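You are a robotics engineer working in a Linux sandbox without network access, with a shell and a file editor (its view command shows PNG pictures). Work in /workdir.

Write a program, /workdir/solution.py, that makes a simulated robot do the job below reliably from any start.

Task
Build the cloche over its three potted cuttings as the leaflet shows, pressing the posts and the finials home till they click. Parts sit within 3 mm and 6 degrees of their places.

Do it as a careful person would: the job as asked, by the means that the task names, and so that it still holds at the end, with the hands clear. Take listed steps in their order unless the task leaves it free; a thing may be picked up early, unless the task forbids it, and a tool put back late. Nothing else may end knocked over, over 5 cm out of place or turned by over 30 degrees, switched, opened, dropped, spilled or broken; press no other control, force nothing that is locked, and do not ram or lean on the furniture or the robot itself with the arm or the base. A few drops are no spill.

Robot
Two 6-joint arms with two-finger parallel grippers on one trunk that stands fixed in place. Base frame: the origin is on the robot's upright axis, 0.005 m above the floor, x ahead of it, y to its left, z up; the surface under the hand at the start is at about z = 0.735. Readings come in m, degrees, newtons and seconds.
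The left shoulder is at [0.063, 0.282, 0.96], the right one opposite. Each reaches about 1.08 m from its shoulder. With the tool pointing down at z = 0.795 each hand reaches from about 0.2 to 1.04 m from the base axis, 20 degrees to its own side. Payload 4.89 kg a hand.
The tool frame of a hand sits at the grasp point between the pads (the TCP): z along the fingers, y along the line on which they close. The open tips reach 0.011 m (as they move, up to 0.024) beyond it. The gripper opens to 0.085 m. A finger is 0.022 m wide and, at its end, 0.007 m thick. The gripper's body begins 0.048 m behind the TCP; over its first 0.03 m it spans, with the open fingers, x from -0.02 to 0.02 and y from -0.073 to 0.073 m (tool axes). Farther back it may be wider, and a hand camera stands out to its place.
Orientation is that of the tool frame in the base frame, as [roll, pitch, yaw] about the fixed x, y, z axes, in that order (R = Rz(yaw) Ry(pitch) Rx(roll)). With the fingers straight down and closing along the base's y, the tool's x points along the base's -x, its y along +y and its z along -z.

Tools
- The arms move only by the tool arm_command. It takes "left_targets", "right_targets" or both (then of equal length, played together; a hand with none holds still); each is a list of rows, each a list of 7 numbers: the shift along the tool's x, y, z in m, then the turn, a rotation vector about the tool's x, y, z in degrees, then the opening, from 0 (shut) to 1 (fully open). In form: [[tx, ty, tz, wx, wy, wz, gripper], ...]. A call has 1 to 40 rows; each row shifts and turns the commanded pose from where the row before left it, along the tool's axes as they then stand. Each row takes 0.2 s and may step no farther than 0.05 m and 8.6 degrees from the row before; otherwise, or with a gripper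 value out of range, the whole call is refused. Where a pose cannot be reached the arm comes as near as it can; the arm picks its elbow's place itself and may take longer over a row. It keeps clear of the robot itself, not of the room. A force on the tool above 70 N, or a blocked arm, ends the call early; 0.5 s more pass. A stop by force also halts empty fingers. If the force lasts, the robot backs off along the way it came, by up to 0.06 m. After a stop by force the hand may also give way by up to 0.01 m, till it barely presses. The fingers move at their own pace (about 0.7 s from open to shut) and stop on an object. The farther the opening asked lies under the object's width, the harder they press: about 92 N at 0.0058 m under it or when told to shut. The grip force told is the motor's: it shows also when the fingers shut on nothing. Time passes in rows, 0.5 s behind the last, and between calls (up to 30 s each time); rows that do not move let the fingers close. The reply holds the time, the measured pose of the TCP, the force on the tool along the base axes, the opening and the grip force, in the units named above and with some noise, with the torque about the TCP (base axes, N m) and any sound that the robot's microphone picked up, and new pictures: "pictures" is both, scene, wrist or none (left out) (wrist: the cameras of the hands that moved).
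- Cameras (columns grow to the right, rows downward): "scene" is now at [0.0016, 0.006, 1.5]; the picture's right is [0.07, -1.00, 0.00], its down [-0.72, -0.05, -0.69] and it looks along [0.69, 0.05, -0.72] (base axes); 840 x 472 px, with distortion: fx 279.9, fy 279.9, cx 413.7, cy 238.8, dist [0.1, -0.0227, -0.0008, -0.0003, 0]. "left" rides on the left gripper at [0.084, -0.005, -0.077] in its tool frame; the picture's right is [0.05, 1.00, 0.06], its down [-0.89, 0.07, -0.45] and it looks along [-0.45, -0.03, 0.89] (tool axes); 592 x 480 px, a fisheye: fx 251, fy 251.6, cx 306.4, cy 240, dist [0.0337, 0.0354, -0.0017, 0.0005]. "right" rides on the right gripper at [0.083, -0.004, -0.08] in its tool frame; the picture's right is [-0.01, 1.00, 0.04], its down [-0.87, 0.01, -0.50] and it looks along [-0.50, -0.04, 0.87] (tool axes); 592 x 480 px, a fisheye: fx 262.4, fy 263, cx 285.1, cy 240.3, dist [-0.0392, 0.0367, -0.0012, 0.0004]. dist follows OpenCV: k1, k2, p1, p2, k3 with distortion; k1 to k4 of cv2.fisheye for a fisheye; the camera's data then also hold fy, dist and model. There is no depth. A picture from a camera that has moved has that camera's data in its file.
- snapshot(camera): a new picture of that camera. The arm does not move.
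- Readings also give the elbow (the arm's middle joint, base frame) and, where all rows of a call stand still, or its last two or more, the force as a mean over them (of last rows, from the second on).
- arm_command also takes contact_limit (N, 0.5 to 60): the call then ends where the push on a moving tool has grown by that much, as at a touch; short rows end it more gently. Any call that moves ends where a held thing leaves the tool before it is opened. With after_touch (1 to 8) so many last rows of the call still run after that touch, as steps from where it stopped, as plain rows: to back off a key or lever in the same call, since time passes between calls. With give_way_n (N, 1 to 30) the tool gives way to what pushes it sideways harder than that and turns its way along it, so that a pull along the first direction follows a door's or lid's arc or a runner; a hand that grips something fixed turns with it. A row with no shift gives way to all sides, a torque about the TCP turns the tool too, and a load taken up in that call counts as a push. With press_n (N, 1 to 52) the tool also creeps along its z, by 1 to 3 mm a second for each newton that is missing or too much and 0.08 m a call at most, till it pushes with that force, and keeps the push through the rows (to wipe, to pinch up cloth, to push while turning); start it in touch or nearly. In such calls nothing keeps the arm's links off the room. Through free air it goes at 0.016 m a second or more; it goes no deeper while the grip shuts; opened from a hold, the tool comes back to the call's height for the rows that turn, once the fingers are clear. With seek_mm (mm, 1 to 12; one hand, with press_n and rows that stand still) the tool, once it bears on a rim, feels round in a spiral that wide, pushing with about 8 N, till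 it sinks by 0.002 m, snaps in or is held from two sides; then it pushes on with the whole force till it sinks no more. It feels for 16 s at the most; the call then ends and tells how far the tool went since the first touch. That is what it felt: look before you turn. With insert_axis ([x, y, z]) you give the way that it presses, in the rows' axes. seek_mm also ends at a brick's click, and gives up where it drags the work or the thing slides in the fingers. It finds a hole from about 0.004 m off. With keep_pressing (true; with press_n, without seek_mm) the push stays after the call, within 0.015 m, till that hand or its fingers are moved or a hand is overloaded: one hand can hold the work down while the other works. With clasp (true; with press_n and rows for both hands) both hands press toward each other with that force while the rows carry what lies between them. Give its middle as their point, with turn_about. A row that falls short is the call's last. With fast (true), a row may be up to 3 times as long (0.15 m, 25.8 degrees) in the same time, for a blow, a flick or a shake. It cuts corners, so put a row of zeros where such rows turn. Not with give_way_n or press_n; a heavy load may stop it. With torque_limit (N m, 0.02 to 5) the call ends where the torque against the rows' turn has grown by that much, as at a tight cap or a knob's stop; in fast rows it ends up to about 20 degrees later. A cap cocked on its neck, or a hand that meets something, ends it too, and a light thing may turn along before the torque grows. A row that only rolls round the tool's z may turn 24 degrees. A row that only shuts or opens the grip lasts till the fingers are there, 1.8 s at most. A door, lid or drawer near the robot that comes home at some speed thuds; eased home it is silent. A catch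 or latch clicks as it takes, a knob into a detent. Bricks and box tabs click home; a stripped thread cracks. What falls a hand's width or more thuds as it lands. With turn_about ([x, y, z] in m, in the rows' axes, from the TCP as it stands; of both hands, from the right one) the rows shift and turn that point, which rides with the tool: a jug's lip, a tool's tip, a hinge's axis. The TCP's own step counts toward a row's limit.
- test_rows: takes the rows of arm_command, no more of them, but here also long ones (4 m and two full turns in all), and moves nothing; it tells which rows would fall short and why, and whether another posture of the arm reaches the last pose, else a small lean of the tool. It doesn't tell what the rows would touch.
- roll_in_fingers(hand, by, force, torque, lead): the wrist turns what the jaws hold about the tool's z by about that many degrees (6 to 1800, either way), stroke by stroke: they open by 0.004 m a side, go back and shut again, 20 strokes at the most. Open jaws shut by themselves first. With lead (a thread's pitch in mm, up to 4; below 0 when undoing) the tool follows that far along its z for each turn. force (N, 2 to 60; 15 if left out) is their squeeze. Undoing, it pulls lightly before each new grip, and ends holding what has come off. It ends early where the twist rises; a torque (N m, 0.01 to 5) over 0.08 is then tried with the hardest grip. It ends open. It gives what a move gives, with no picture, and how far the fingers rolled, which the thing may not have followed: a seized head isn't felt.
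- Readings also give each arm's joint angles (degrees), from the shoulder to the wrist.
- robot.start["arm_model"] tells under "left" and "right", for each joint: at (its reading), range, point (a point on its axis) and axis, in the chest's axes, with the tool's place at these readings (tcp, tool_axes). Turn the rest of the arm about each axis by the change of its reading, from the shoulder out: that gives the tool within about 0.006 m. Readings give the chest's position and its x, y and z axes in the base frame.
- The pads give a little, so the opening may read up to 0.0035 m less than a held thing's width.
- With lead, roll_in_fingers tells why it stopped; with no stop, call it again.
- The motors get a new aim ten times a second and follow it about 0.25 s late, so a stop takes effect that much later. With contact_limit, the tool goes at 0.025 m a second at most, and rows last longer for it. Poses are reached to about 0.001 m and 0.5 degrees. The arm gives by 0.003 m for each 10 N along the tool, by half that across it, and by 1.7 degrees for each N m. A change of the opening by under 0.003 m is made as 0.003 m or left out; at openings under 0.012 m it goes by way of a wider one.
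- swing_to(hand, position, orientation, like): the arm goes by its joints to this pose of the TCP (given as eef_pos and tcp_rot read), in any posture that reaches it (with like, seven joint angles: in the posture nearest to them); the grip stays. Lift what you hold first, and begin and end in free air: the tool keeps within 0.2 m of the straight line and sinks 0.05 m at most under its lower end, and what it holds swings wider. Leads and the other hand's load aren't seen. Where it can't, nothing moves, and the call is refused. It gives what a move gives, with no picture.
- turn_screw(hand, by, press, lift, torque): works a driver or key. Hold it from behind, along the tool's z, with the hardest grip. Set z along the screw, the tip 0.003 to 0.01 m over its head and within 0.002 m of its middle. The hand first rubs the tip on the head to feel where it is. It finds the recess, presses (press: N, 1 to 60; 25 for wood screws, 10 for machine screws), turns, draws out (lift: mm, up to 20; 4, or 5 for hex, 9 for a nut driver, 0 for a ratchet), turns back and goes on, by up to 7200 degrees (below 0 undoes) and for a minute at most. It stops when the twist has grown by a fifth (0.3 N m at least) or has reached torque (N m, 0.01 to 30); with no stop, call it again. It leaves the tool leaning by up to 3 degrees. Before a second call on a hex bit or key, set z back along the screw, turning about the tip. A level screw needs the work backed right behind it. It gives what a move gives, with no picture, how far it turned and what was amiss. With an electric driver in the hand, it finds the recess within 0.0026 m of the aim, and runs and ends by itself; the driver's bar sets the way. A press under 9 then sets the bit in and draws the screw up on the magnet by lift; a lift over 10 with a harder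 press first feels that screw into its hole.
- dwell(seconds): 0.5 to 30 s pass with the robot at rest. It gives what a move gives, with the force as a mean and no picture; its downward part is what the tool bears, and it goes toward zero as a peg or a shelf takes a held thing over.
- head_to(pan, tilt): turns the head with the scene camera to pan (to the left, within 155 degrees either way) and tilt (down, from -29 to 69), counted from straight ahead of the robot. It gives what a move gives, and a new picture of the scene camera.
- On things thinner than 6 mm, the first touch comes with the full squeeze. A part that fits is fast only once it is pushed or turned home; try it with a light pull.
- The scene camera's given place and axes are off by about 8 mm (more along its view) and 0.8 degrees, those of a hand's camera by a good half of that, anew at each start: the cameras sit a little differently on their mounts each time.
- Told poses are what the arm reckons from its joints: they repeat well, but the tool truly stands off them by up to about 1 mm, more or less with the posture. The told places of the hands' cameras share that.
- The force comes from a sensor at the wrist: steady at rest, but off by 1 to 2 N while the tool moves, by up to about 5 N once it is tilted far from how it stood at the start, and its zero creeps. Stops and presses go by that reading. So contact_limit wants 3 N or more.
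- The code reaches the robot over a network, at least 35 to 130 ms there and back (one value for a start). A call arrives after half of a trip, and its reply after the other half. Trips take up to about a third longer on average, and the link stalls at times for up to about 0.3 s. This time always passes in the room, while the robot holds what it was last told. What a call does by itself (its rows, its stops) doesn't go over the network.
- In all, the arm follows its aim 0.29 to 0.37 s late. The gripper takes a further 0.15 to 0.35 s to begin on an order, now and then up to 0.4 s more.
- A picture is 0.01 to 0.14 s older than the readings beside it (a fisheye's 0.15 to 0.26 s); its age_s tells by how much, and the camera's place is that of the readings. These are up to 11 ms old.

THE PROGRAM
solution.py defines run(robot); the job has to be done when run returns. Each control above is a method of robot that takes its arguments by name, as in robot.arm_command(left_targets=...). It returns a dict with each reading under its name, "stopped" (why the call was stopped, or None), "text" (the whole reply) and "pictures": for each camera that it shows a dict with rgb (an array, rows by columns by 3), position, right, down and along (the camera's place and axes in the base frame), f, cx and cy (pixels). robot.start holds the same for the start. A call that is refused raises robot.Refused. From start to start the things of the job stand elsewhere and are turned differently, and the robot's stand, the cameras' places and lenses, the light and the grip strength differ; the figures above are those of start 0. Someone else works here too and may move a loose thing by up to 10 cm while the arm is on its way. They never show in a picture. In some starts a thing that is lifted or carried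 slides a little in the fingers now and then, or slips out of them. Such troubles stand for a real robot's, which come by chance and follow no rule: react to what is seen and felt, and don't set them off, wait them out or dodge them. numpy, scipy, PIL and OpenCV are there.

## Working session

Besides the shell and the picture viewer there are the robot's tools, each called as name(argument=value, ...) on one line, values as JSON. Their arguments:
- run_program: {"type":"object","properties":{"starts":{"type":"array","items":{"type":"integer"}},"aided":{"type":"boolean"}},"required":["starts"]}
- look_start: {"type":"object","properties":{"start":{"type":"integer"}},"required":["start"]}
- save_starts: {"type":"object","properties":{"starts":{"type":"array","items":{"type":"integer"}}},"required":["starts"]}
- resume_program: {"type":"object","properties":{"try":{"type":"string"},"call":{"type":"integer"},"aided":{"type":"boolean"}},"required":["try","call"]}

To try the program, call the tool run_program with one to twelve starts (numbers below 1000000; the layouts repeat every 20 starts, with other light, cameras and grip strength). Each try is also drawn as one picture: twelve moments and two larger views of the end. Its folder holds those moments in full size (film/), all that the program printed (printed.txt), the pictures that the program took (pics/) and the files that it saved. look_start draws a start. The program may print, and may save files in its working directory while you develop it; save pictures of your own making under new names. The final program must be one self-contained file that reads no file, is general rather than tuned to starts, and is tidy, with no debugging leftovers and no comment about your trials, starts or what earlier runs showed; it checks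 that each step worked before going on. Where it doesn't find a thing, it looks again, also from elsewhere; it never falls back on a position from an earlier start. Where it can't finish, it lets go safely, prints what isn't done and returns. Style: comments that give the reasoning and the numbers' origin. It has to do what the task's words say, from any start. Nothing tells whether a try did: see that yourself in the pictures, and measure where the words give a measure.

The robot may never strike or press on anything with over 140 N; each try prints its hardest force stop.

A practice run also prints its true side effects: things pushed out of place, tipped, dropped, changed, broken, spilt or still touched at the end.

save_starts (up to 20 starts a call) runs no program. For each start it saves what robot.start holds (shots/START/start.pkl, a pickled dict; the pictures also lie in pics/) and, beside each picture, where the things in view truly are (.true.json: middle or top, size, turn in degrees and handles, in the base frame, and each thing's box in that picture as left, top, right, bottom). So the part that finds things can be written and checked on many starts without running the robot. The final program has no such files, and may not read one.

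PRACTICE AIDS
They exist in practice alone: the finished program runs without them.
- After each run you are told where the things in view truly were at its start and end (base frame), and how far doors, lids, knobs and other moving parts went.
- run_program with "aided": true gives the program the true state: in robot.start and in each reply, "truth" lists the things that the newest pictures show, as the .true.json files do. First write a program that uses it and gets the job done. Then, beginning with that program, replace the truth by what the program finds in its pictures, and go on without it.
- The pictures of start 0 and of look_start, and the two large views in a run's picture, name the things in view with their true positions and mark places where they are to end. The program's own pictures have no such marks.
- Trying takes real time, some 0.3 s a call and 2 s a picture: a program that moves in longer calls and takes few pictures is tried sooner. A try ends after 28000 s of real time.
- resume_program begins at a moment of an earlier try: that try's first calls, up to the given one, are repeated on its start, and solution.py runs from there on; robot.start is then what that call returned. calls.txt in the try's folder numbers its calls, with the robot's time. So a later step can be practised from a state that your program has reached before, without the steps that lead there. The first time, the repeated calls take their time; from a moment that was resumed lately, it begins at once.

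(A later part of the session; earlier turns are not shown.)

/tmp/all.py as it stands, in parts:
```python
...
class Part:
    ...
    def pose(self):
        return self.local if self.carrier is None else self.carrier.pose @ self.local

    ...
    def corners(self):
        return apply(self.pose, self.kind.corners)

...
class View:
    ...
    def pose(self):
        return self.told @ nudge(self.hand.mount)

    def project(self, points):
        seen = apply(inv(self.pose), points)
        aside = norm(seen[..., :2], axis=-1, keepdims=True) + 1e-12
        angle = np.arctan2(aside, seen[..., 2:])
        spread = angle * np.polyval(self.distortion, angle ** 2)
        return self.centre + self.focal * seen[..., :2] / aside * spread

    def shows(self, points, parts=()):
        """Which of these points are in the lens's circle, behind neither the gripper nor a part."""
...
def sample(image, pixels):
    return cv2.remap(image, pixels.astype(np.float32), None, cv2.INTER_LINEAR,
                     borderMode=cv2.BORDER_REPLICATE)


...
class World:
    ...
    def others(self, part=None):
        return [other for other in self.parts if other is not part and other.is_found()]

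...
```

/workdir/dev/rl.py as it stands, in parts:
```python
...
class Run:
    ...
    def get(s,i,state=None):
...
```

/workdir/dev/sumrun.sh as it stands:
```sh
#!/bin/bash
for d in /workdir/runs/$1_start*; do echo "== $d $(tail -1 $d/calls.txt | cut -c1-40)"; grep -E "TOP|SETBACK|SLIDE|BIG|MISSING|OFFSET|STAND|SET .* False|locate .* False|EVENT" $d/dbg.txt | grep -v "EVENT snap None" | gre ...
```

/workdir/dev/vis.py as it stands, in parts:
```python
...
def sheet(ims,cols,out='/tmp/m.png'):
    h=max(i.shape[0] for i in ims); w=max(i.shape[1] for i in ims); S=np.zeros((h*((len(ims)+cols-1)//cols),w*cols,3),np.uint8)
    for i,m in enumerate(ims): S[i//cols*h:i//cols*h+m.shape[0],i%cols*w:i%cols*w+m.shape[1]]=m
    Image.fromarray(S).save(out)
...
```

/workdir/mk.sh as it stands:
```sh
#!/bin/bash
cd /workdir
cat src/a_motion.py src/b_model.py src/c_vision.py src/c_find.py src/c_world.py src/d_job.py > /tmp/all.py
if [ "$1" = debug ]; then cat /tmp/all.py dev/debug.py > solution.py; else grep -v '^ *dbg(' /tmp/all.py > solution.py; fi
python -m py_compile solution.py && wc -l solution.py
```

```bash
cd /workdir && dev/sumrun.sh 021; for s in 23 53 62; do grep -B4 -A2 "left the tool" runs/021_start$s/dbg.txt | grep -v stock | cut -c1-140; done
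```

```text
== /workdir/runs/021_start23 460 879.8 s arm_command
 111 SLIDE post 0.69 [ -0.   -0.  -17.2] err [-0.5 -0.   0.2] yaw 0.0 tilt 0
 134 EVENT None stopped in row 5 (left hand): the held thing left the tool; the commanded pose is now the measured one
 134 SETBACK the left arm was stopped: stopped in row 5 (left hand): the held thing left the tool; the commanded pose is now the m
 304 held long pane 0.59 [ 0. -0.  0.] err [ 0.2 -0.  -3.5] yaw 0.3 tilt 0 BIG
 317 held long pane 0.37 [ 0. -0.  0.] err [ 0.4 -0.5 -3.6] yaw 0.1 tilt 0 BIG
wiggles: 2 bears: 2 snaps: 6
The cloche is built.
== /workdir/runs/021_start51 437 825.0 s arm_command
wiggles: 0 bears: 0 snaps: 6
The cloche is built.
== /workdir/runs/021_start53 533 1036.9 s arm_command
 138 OFFSET [-50.   0.] [ 0.  0. 12.]
 365 held roof 0.35 [0. 0. 0.] err [ 0.6 -0.6 -3.1] yaw -0.6 tilt 0 BIG
 377 SLIDE roof 0.55 [ 0.   0.  -3.8] err [ 0.7 -1.2  1.1] yaw -0.5 tilt 0
 405 EVENT thud stopped in row 7 (right hand): the held thing left the tool; the commanded pose is now the measured one
 405 SETBACK the right arm was stopped: stopped in row 7 (right hand): the held thing left the tool; the commanded pose is now the
 446 locate finial False 0.04 moved [0. 0.] err [-5.  69.   1.2] yaw 8.0 tilt 0 BIG
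 446 SETBACK the finial is not where it was
wiggles: 4 bears: 4 snaps: 6
The cloche is built.
== /workdir/runs/021_start61 446 827.3 s arm_command
wiggles: 0 bears: 0 snaps: 6
The cloche is built.
== /workdir/runs/021_start62 472 940.2 s arm_command
 274 EVENT None stopped in row 4 (left hand): the held thing left the tool; the commanded pose is now the measured one
 274 SETBACK the left arm was stopped: stopped in row 4 (left hand): the held thing left the tool; the commanded pose is now the m
 275 EVENT None stopped in row 3 (left hand): the held thing left the tool; the commanded pose is now the measured one
 319 locate long pane True 0.68 moved [ 1.4 -0.4] err [-4.5 -0.6  0.9] yaw 0.1 tilt 5 BIG
 366 SET frame True 0.8 err [-0.   0.7  2.9] yaw -0.0 tilt 0 BIG
 431 SET finial True 0.79 err [-0.7  1.2  2.8] yaw -0.3 tilt 0 BIG
wiggles: 5 bears: 5 snaps: 6
The cloche is built.
== /workdir/runs/021_start64 452 851.5 s arm_command
 126 OFFSET [-90. -40.] [  0.   0. -12.]
 311 held frame 0.33 [0. 0. 0.] err [-0.9 -0.1 -3.2] yaw 0.3 tilt 0 BIG
wiggles: 2 bears: 2 snaps: 6
The cloche is built.
== /workdir/runs/021_start66 469 849.3 s arm_command
 139 locate base True 0.62 moved [0.  2.6] err [-2.3 -2.4  0.1] yaw 0.2 tilt 0 BIG
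 405 SETBACK the fingers shut to 0.0 mm on the finial
wiggles: 0 bears: 0 snaps: 6
The cloche is built.
== /workdir/runs/021_start68 450 856.2 s arm_command
wiggles: 2 bears: 2 snaps: 6
The cloche is built.
 126 locate base True 0.74 moved [0.  0.1] err [ 0.4 -0.2  1.2] yaw 0.2 tilt 0
 126 SET post True 0.81 err [-0.5 -0.3  1.5] yaw 0.2 tilt 0
 128 locate post True 0.72 moved [-0.2 -0.6] err [-0.2  0.2  1.2] yaw 0.6 tilt 0
 132 grip post left 19.6 23.3 [ 0.  -0.2 -0. ] [ 0.2 -0.   0. ] posture 0.36 -0 20 lean 0
 134 EVENT None stopped in row 5 (left hand): the held thing left the tool; the commanded pose is now the measured one
 134 SETBACK the left arm was stopped: stopped in row 5 (left hand): the held thing left the tool; the commanded pose is now the measured on
 394 touch finial -0.02
 397 finial cost 9.91
 399 locate finial True 0.88 moved [ 1.  -2.1] err [-0.6  0.5  0.5] yaw 0.8 tilt 90
 403 grip finial right 15.2 78.6 [-0.  -0.3 -0. ] [-0.   0.  -0.1] posture 0.43 24 52 lean 30
 405 EVENT thud stopped in row 7 (right hand): the held thing left the tool; the commanded pose is now the measured one
 405 SETBACK the right arm was stopped: stopped in row 7 (right hand): the held thing left the tool; the commanded pose is now the measured 
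 267 locate base True 0.7 moved [0.1 0.1] err [1.1 0.7 0.8] yaw -0.3 tilt 0
 267 SET short pane True 0.73 err [-0.1  0.3  1.8] yaw -0.3 tilt 0
 269 locate long pane True 0.8 moved [ 0.7 -0.8] err [-0.3  0.8  0.9] yaw 0.0 tilt 0
 273 grip long pane left 4.0 18.3 [-0.  -0.1 -0. ] [-0.1  0.  -0.1] posture 0.63 0 74 lean 0
 274 EVENT None stopped in row 4 (left hand): the held thing left the tool; the commanded pose is now the measured one
 274 SETBACK the left arm was stopped: stopped in row 4 (left hand): the held thing left the tool; the commanded pose is now the measured on
 275 EVENT None stopped in row 3 (left hand): the held thing left the tool; the commanded pose is now the measured one
```

```bash
cd /workdir && for f in runs/0[12]*/dbg.txt; do grep -H -B1 "EVENT.*left the tool" $f | cut -c6-150; done; sed -n '/^ 274 EVENT/,/^ 340/p' runs/021_start62/dbg.txt | grep -v "stock [^l]" | cut -c1-130; sed -n '/^ 134 EVENT/,/^ 166/p' runs/021_start23/dbg.txt | grep -v "stock [^p]" | cut -c1-130 | head -20
```

```text
014_start1/dbg.txt- 342 grip roof right 11.2 54.0 [-0.1  0.6 -0. ] [ 0.1 -0.   0.2] posture 0.67 0 -0 lean 0
014_start1/dbg.txt: 344 EVENT None stopped in row 4 (right hand): the held thing left the tool; the commanded pose is now the measured one
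015_start24/dbg.txt- 356 grip finial right 15.0 82.0 [-0.   0.2 -0. ] [ 0.  -0.   0.1] posture 0.52 -25 -125 lean 30
015_start24/dbg.txt: 358 EVENT thud stopped in row 25 (right hand): the held thing left the tool; the commanded pose is now the measured one
015_start27/dbg.txt-  70 grip pot left 40.7 67.9 [ 0.   0.6 -0. ] [0.2 0.1 0. ] posture 0.55 0 147 lean 0
015_start27/dbg.txt:  71 EVENT None stopped in row 2 (left hand): the held thing left the tool; the commanded pose is now the measured one

015_start27/dbg.txt- 115 grip pot left 40.7 23.4 [-0.   0.3 -0. ] [ 0.3  0.1 -0. ] posture 0.55 -0 148 lean 0
015_start27/dbg.txt: 116 EVENT None stopped in row 3 (left hand): the held thing left the tool; the commanded pose is now the measured one

015_start27/dbg.txt- 154 locate pot True 0.56 moved [ 0.9 -0.5] err [-0.   0.5  1. ] yaw 13.0 tilt 0
015_start27/dbg.txt: 157 EVENT None stopped in row 1 (left hand): the held thing left the tool; the commanded pose is now the measured one
015_start27/dbg.txt- 158 grip pot left 41.0 18.2 [ 0.   1.1 -0. ] [0.2 0.  0. ] posture 0.55 0 148 lean 0
015_start27/dbg.txt: 159 EVENT None stopped in row 3 (left hand): the held thing left the tool; the commanded pose is now the measured one

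015_start27/dbg.txt- 264 grip pot left 40.7 78.5 [-0.   0.4 -0. ] [-0.1  0.1  0. ] posture 0.71 -0 31 lean 0
015_start27/dbg.txt: 265 EVENT None stopped in row 3 (left hand): the held thing left the tool; the commanded pose is now the measured one

015_start27/dbg.txt- 360 locate pot True 0.48 moved [-0.8 -0.4] err [-0.3  0.2  1. ] yaw 36.0 tilt 0
015_start27/dbg.txt: 363 EVENT None stopped in row 1 (left hand): the held thing left the tool; the commanded pose is now the measured one
015_start27/dbg.txt- 364 grip pot left 40.7 8.4 [-0.   0.4 -0. ] [-0.1  0.   0. ] posture 0.71 -0 16 lean 0
015_start27/dbg.txt: 365 EVENT None stopped in row 1 (left hand): the held thing left the tool; the commanded pose is now the measured one
019_start51/dbg.txt- 380 grip finial right 14.8 52.5 [-0.  -0.4 -0. ] [-0.2 -0.  -0.2] posture 0.73 33 -41 lean 45
019_start51/dbg.txt: 382 EVENT thud stopped in row 25 (right hand): the held thing left the tool; the commanded pose is now the measured one
019_start55/dbg.txt- 442 grip finial right 15.2 66.1 [ 0.  -0.1 -0. ] [-0.2 -0.  -0. ] posture 0.47 -0 -3 lean 0
019_start55/dbg.txt: 444 EVENT None stopped in row 5 (right hand): the held thing left the tool; the commanded pose is now the measured one
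021_start23/dbg.txt- 132 grip post left 19.6 23.3 [ 0.  -0.2 -0. ] [ 0.2 -0.   0. ] posture 0.36 -0 20 lean 0
021_start23/dbg.txt: 134 EVENT None stopped in row 5 (left hand): the held thing left the tool; the commanded pose is now the measured one
021_start53/dbg.txt- 403 grip finial right 15.2 78.6 [-0.  -0.3 -0. ] [-0.   0.  -0.1] posture 0.43 24 52 lean 30
021_start53/dbg.txt: 405 EVENT thud stopped in row 7 (right hand): the held thing left the tool; the commanded pose is now the measured one
021_start62/dbg.txt- 273 grip long pane left 4.0 18.3 [-0.  -0.1 -0. ] [-0.1  0.  -0.1] posture 0.63 0 74 lean 0
021_start62/dbg.txt: 274 EVENT None stopped in row 4 (left hand): the held thing left the tool; the commanded pose is now the measured one
021_start62/dbg.txt- 274 SETBACK the left arm was stopped: stopped in row 4 (left hand): the held thing left the tool; the commanded pose is now 
021_start62/dbg.txt: 275 EVENT None stopped in row 3 (left hand): the held thing left the tool; the commanded pose is now the measured one
 274 EVENT None stopped in row 4 (left hand): the held thing left the tool; the commanded pose is now the measured one
 274 SETBACK the left arm was stopped: stopped in row 4 (left hand): the held thing left the tool; the commanded pose is now the m
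 275 EVENT None stopped in row 3 (left hand): the held thing left the tool; the commanded pose is now the measured one
 295 stock long pane [732.9 305.5 740.1] 0.59 err [0.1 1.5 0.9] yaw 0.3 tilt 0
 295 stock long pane [772.2 320.  740.1] 0.49 err [-3.2 -1.   0.9] yaw -0.7 tilt 5 BIG
 298 locate long pane True 0.76 moved [0.4 0.3] err [-0.2  1.2  0.9] yaw -0.0 tilt 0
 302 grip long pane left 4.0 17.8 [ 0.1  0.4 -0. ] [ 0.1 -0.   0. ] posture 0.60 -0 73 lean 0
 305 held long pane 0.62 [ 0. -0.  0.] err [-0.1  0.6  1.1] yaw -0.0 tilt 0
 305 locate base True 0.64 moved [ 0.6 -0.2] err [0.5 0.9 0.8] yaw -0.2 tilt 0
 314 touch long pane 0.18
 317 locate base True 0.65 moved [-0.1 -0.2] err [0.6 1.1 0.8] yaw -0.2 tilt 0
 317 SET long pane True 0.6 err [0.2 1.  1.8] yaw -0.2 tilt 0
 319 locate long pane True 0.68 moved [ 1.4 -0.4] err [-4.5 -0.6  0.9] yaw 0.1 tilt 5 BIG
 323 grip long pane left 4.0 17.7 [ 0.   0.4 -0. ] [0.3 0.  0. ] posture 0.63 0 74 lean 0
 326 held long pane 0.6 [ 0. -0.  0.] err [-0.2  1.6  1.5] yaw 0.5 tilt 0
 326 locate base True 0.64 moved [-0.1  0.4] err [0.7 0.7 0.8] yaw -0.2 tilt 0
 336 touch long pane 0.58
 339 locate base True 0.67 moved [-0.  0.] err [0.7 0.6 0.8] yaw -0.2 tilt 0
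 339 SET long pane True 0.52 err [-0.8  1.7  1.8] yaw -0.2 tilt 0
 344 locate base True 0.62 moved [-0.3  0.1] err [1.  0.5 0.8] yaw -0.1 tilt 0
 346 locate frame True 0.66 moved [-0.4 -0.3] err [0.2 0.7 0.8] yaw -0.1 tilt 0
 350 grip frame right 21.2 22.3 [-0.2 -0.2  0.5] [ 0.5  0.  -0.1] posture 0.48 -0 -89 lean 0
 353 held frame 0.63 [ 0.  0. -0.] err [-0.1  0.1  1.2] yaw 0.1 tilt 1
 363 touch frame 1.24
 366 locate base True 0.8 moved [ 0.1 -0.2] err [1.  0.7 0.8] yaw -0.0 tilt 0
 366 SET frame True 0.8 err [-0.   0.7  2.9] yaw -0.0 tilt 0 BIG
 370 locate base True 0.71 moved [-0.1  0.2] err [1.1 0.5 0.8] yaw -0.2 tilt 0
 372 locate roof True 0.72 moved [ 0.4 -1.1] err [0.4 1.  1.8] yaw 0.2 tilt 0
 376 grip roof right 11.5 21.5 [-0.4 -0.3 -0. ] [ 0.2 -0.  -0.2] posture 0.74 -0 -75 lean 0
 379 held roof 0.59 [0. 0. 0.] err [-1.1  0.7  0.7] yaw -0.1 tilt 0
 389 touch roof 0.65
 392 locate base True 0.71 moved [ 0.  -0.3] err [0.  0.8 0.8] yaw -0.5 tilt 0
 392 SET roof True 0.71 err [0.  0.8 1.6] yaw -0.5 tilt 0
 392 finial cost 10.16
 394 locate finial True 0.83 moved [-0.9 -0.7] err [0.4 0.5 1.1] yaw -0.4 tilt 90
 398 grip finial right 15.5 21.6 [ 0.  -0.3 -0. ] [ 0. -0.  0.] posture 0.51 30 98 lean 30
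 405 touch finial 0.42
 410 locate finial True 0.78 moved [-0.4  0. ] err [ 1.4 -0.   0.8] yaw 30.0 tilt 0
 414 grip finial right 15.5 22.2 [-0.  -0.9 -0. ] [ 0.1 -0.1  0. ] posture 0.49 0 21 lean 0
 417 held finial 0.72 [ 0. -0.  0.] err [-0.7  0.7  1.4] yaw 0.3 tilt 0
 417 locate base True 0.57 moved [ 0.1 -0.3] err [-0.1  1.1  0.8] yaw -0.4 tilt 0
 427 EVENT snap stopped in row 5 (right hand): the force on the tool changed by as much as was asked; the commanded pose now lies 
 427 touch finial 1.1
 427   push [-0.2 -0.1 -1. ] [0. 0. 0.] ['snap']
 431 locate base True 0.61 moved [-0.2 -0.6] err [1.1 1.7 0.8] yaw -0.3 tilt 0
 431 SET finial True 0.79 err [-0.7  1.2  2.8] yaw -0.3 tilt 0 BIG
 431 finial cost 11.3
 433 locate finial True 0.83 moved [0.1 0.8] err [ 0.1 -0.4  1.1] yaw -0.6 tilt 90
 437 grip finial right 15.5 21.6 [-0.  -0.5 -0. ] [-0.  -0.  -0.1] posture 0.70 -22 -135 lean 30
 444 touch finial 1.3
 449 locate finial True 0.79 moved [-0.3  1.1] err [ 1.3 -0.1  0.8] yaw 30.0 tilt 0
 453 grip finial right 15.5 21.5 [ 0. -1. -0.] [ 0.1 -0.1  0. ] posture 0.49 -0 21 lean 0
 456 held finial 0.75 [0. 0. 0.] err [-1.4  0.7  1.4] yaw 0.6 tilt 0
 456 locate base True 0.63 moved [-0.5  1.1] err [1.6 0.6 0.8] yaw -0.4 tilt 0
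 465 EVENT snap stopped in row 6 (right hand): the force on the tool changed by as much as was asked; the commanded pose now lies 
 465 touch finial 0.99
 465   push [ 0.1 -0.5 -1.2] [0. 0. 0.] ['snap']
 469 locate base True 0.67 moved [-0.4  0.3] err [1.  0.3 0.8] yaw -0.6 tilt 0
 469 SET finial True 0.74 err [0.2 1.  2.8] yaw 0.4 tilt 0
 134 EVENT None stopped in row 5 (left hand): the held thing left the tool; the commanded pose is now the measured one
 134 SETBACK the left arm was stopped: stopped in row 5 (left hand): the held thing left the tool; the commanded pose is now the m
 155 stock post stand [432.2 308.7 734.8] 0.64 
 155 stock pane stand [608.9 345.5 734.8] 0.67 
 155 stock pot [705.6  64.8 742.4] 0.57 err [-1.6  0.2  1.6] yaw -27.0 tilt 0
 155 stock pot [700.3 166.  742.4] 0.62 err [-0.3 -0.   1.6] yaw 18.0 tilt 0
 155 stock pot [702.9 115.4 742.4] 0.62 err [-0.9  0.6  1.6] yaw -5.0 tilt 0
 155 stock post [446.2 240.5 741.8] 0.71 err [-0.2 -0.5  1.2] yaw -1.6 tilt 0
 155 stock post [639.7 200.4 744.5] 0.77 err [-0.7 -0.4  1.5] yaw 0.0 tilt 0
 155 stock post [428.8 336.  741.8] 0.65 err [-0.8 -0.   1.2] yaw 1.1 tilt 0
 155 stock post [419.1 383.8 741.8] 0.71 err [-0.1  0.2  1.2] yaw -0.3 tilt 0
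 158 locate post True 0.74 moved [-0.1 -0.6] err [-0.1  0.   1.2] yaw -0.3 tilt 0
 162 grip post left 19.6 22.3 [-0.  -0.5 -0. ] [ 0.2 -0.   0. ] posture 0.36 0 -3 lean 0
 165 held post 0.64 [0. 0. 0.] err [-0.8  0.1  0.5] yaw 0.3 tilt 0
 165 locate base True 0.64 moved [-0.1  0.4] err [ 0.2 -0.8  1.2] yaw 0.1 tilt 0
 172 touch post 1.63
 172   push [-0.1  0.1  1.4] [0. 0. 0.] []
 173   push [-1.2  0.5  6.5] [ 0.1 -0.1 -0.3] []
 174 EVENT snap None
 174   push [-1.6 -0.8 13. ] [-0.4 -0.3 -1.3] ['snap']
```

View /workdir/runs/021_start64/film.png

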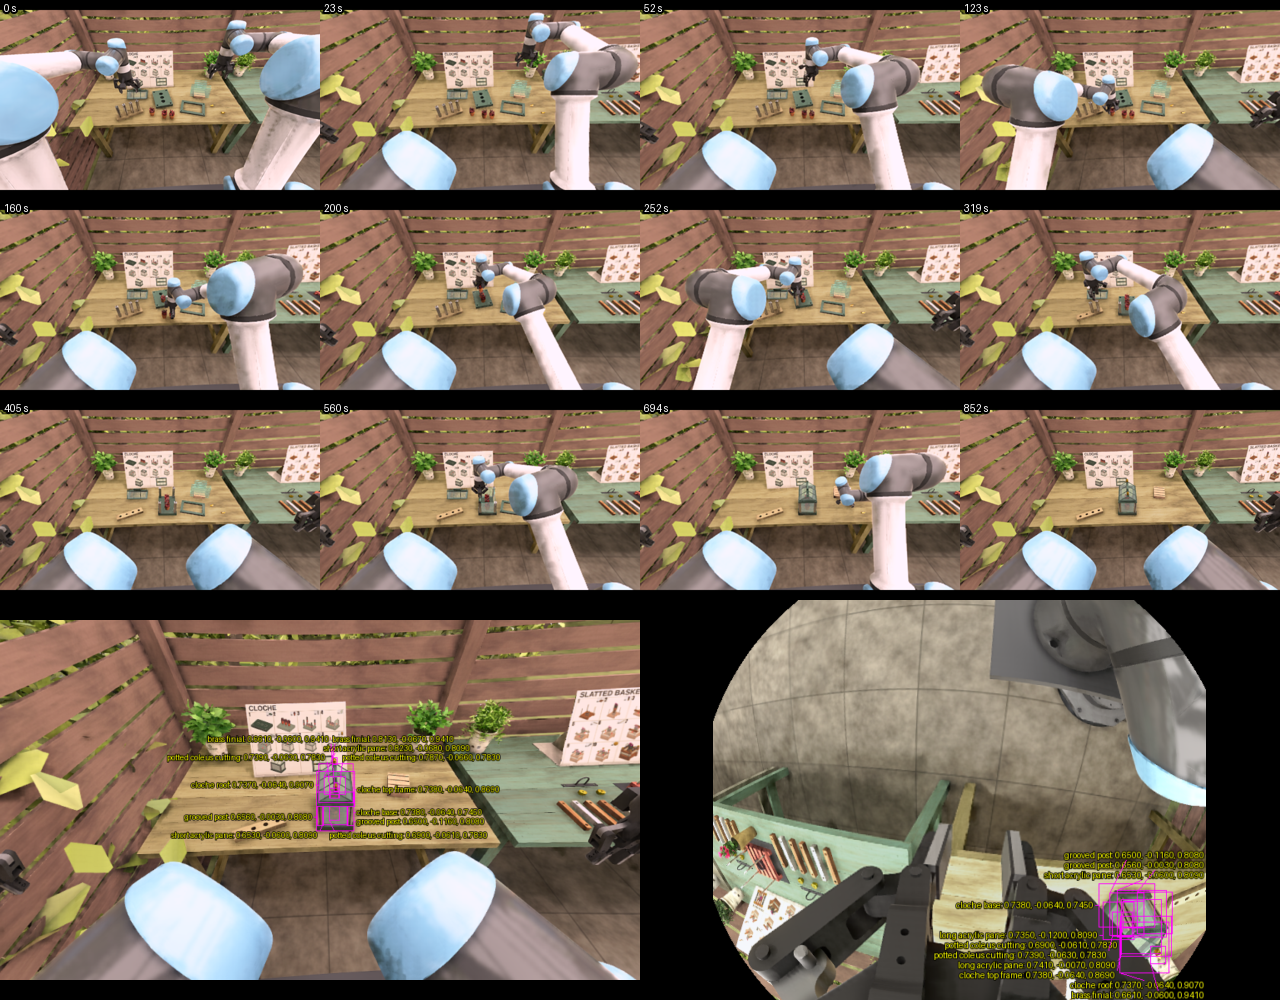

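```bash
cd /workdir && ls runs/021_start64/film; ls runs/021_start64/pics | head -8; ls shots/3 shots/3/pics
```

```text
00_0s.png
01_23s.png
02_52s.png
03_123s.png
04_160s.png
05_200s.png
06_252s.png
07_319s.png
08_405s.png
09_560s.png
10_694s.png
11_852s.png
000_left.json
000_left.png
000_right.json
000_right.png
000_scene.json
000_scene.png
004_left.json
004_left.png
shots/3:
pics
start.pkl

shots/3/pics:
000_left.json
000_left.png
000_left.true.json
000_right.json
000_right.png
000_right.true.json
000_scene.json
000_scene.png
000_scene.true.json
```

```bash
cd /workdir/dev && export OMP_NUM_THREADS=1 && cat > t_leaf.py <<'E'
from rl import *
ims=[]
for d in sys.argv[1:]:
    r=Run(d); w=r.get(21)[0]; far=max(p.corners()[:,0].max() for p in w.others()); y0=w.base.pose[1,3]
    Y,Z=np.meshgrid(np.linspace(.27,-.27,400),np.linspace(.30,-.03,244))
    P=np.dstack([np.full_like(Y,far+.08),Y+.05+y0*.6,Z+w.table]); best=None
    for i in range(20):
        v=r.get(i,21)[1]; s=v.shows(P[::20,::20].reshape(-1,3)).mean()**2/norm(v.pose[:3,3]-P[120,200])
        if best is None or s>best[0]: best=s,v
    ims.append(sample(best[1].rgb,best[1].project(P)).clip(0,255).astype(np.uint8))
sheet(ims,4)
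E
python t_leaf.py ../runs/021_start* ../runs/019_start5[5678] ../runs/017_start{14,25,32,39}
```

```text
(no output)
```

View /tmp/m.png

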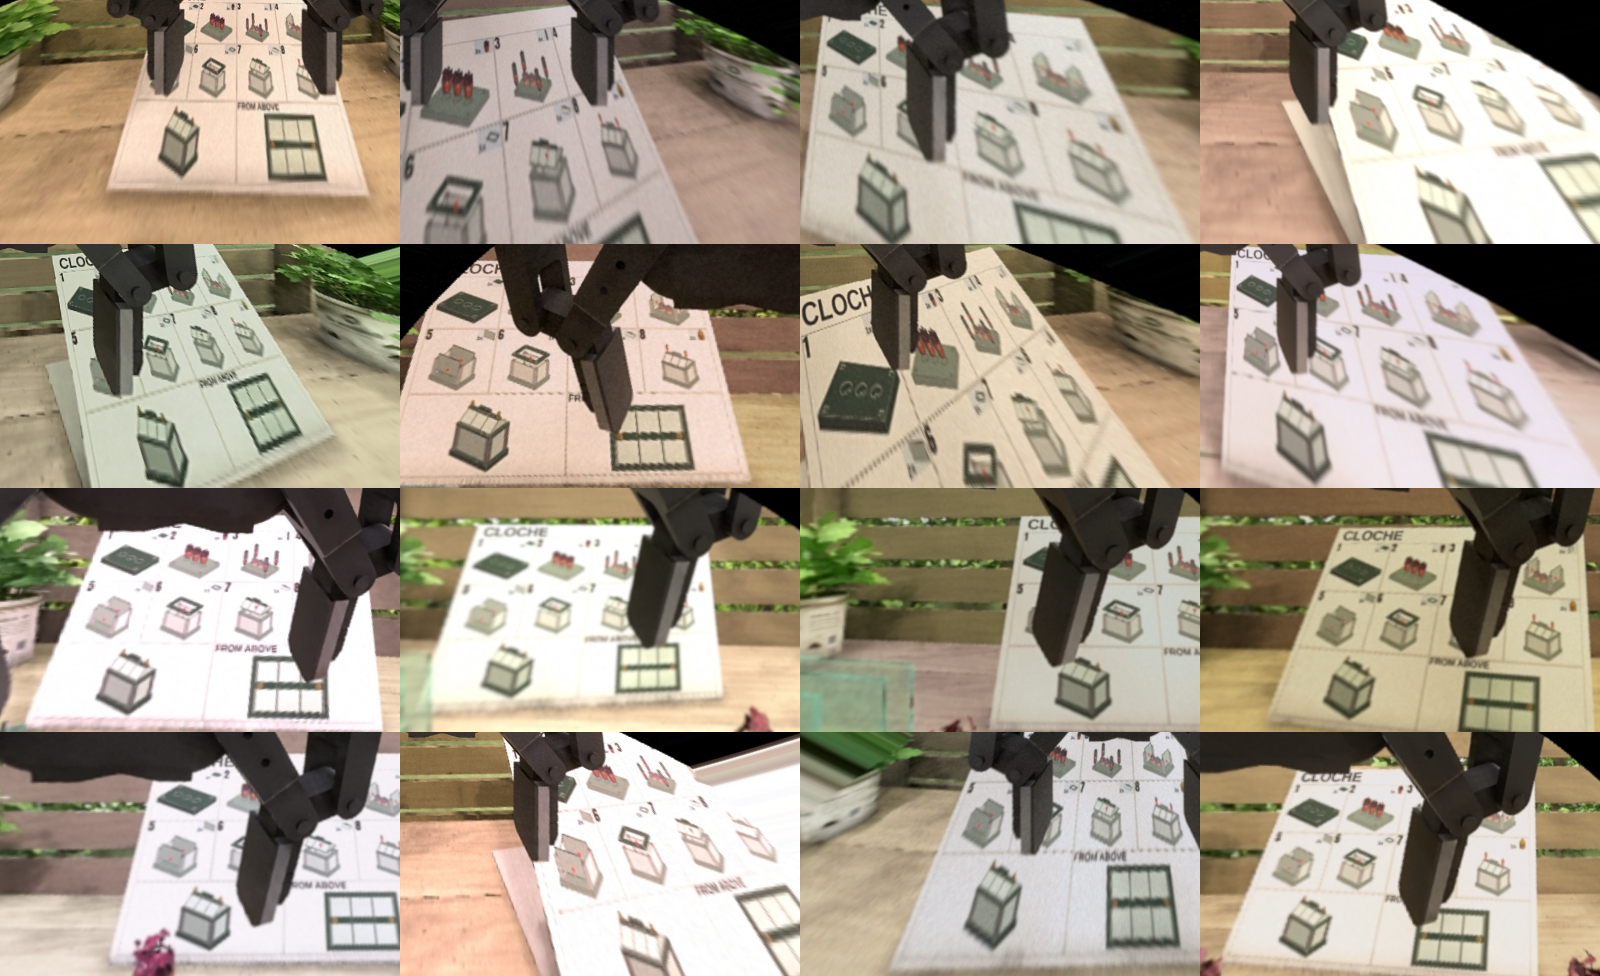

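```bash
cd /workdir && ./mk.sh && awk 'length>100{print NR": "length": "$0}' solution.py; python -m pyflakes solution.py 2>&1 | head; head -5 solution.py; grep -n -i -E "start [0-9]|trial|debug|earlier|runs? " solution.py
```

```text
1626 solution.py
370: 102:                 "leaf": [ring(17, 46.8, sides=10) + ring(19, 70, sides=10) + ring(12, 85, sides=10)]},
588: 101:         keep[keep] = view.shows(apply(part.pose, (points + (left + right) * 0.15 * MM)[keep]), parts)
599: 102:             slope = ndimage.gaussian_filter1d(colours, 1.1, 1, order=1, mode="nearest") / PROFILE_STEP
648: 101:         tries = np.vstack([best, (tries + random.uniform(-spread, spread, tries.shape)).clip(-1, 1)])
650: 104:         scores = field[rows, columns.clip(0, field.shape[1] - 1)] @ weights - 0.02 * (tries ** 2).sum(1)
663: 101:     return [Outline(view, piece, parts, reach) for view in views for piece in landmarks(part, parts)]
804: 101:         "table": ramp(abs(red), 0.15, 0.08) * ramp(abs(blue), 0.2, 0.12) * ramp(light, -0.45, -0.25),
807: 102:         "brass": ramp(blue + np.maximum(red, 0) / 2, -0.07, -0.3) * ramp(abs(red - 0.15), 0.35, 0.23),
842: 101:             weight = view.shows(points.reshape(-1, 3)).reshape(away.shape) / (1 + (away / 0.35) ** 6)
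865: 103:             score = sum(cv2.filter2D(layer, -1, self.stencil(shapes, yaw)) for layer, shapes in layers)
894: 102:             return self.matches([(self.layer("paint", foot + FRAME_HEIGHT), shapes)], yaws, apart=0.1)
900: 102:             return self.matches([(self.layer("leaf", z), contrast(32, 32, 8, 0.5)) for z in (40, 60)],
941: 102:                 self.parts.append(Part(self.kit[name], shift(*np.multiply(place, scale * MM)), stand))
960: 101:         """The height of what stands near a way; at least a post's, as things may have been moved."""
961: 102:         corners = np.vstack([part.corners() for part in self.parts if part.carrier not in self.hands])
1029: 102:         return self.best_fit(part, [(part.pose, part.carrier)], views, 7 if part.is_upright() else 14)
1040: 101:             if self.best_fit(part, part.haunts + [(place, None) for place in chosen], plan.views, 9):
1081: 101:         if fit(part, [view], self.others(), (1, 1, 11, 0, 1, 0), level) > max(SEEN, as_taken + 0.09):
1253: 105:             for pose in Plan(views, world.table, 1.0).candidates(world.base, [world.base])[:1 + attempt]:
1277: 109:             part.local = part.local @ min(kind.turns, key=lambda way: turn_between(planned, part.pose @ way))
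1298: 102:         part.put(hand.pose @ shift(off[0, 3], 0, off[2, 3]) @ turn(y=turn_vector(off)[1]) @ inv(grip),
1319: 102:             if not hand.sink(8 * MM, 1.5 * MM) and not hand.sink(excess(height(), 4 * MM), 5 * MM, 6):
1347: 104:             hand.move(shift(*aside, 2 * MM) @ shift(*middle) @ turn(z=yaw) @ shift(*-middle) @ hand.aim)
1421: 101:         hand.move(shift(z=part.kind.lift) @ pose @ inv(part.local), step=4 * MM, contact_limit=TOUCH)
1475: 103:         worst = max((self.stretch(hand, part) for part in self.world.loose() if part.carrier is stand),
1488: 105:             Part(self.world.base.kind, pose).clearance(part.middle()[None], room) < 0 for pose in poses)]
python3.13: No module named pyflakes
import cv2
import numpy as np
from numpy.linalg import inv, norm
from scipy import ndimage
from scipy.optimize import least_squares
187:        """Runs through these poses, a row each; returns why it was stopped, or None."""
270:# A part's origin is the middle of its foot, its x runs along it and its z up.
797:    # Upright edges all run towards the pixel that lies straight below the camera.
```

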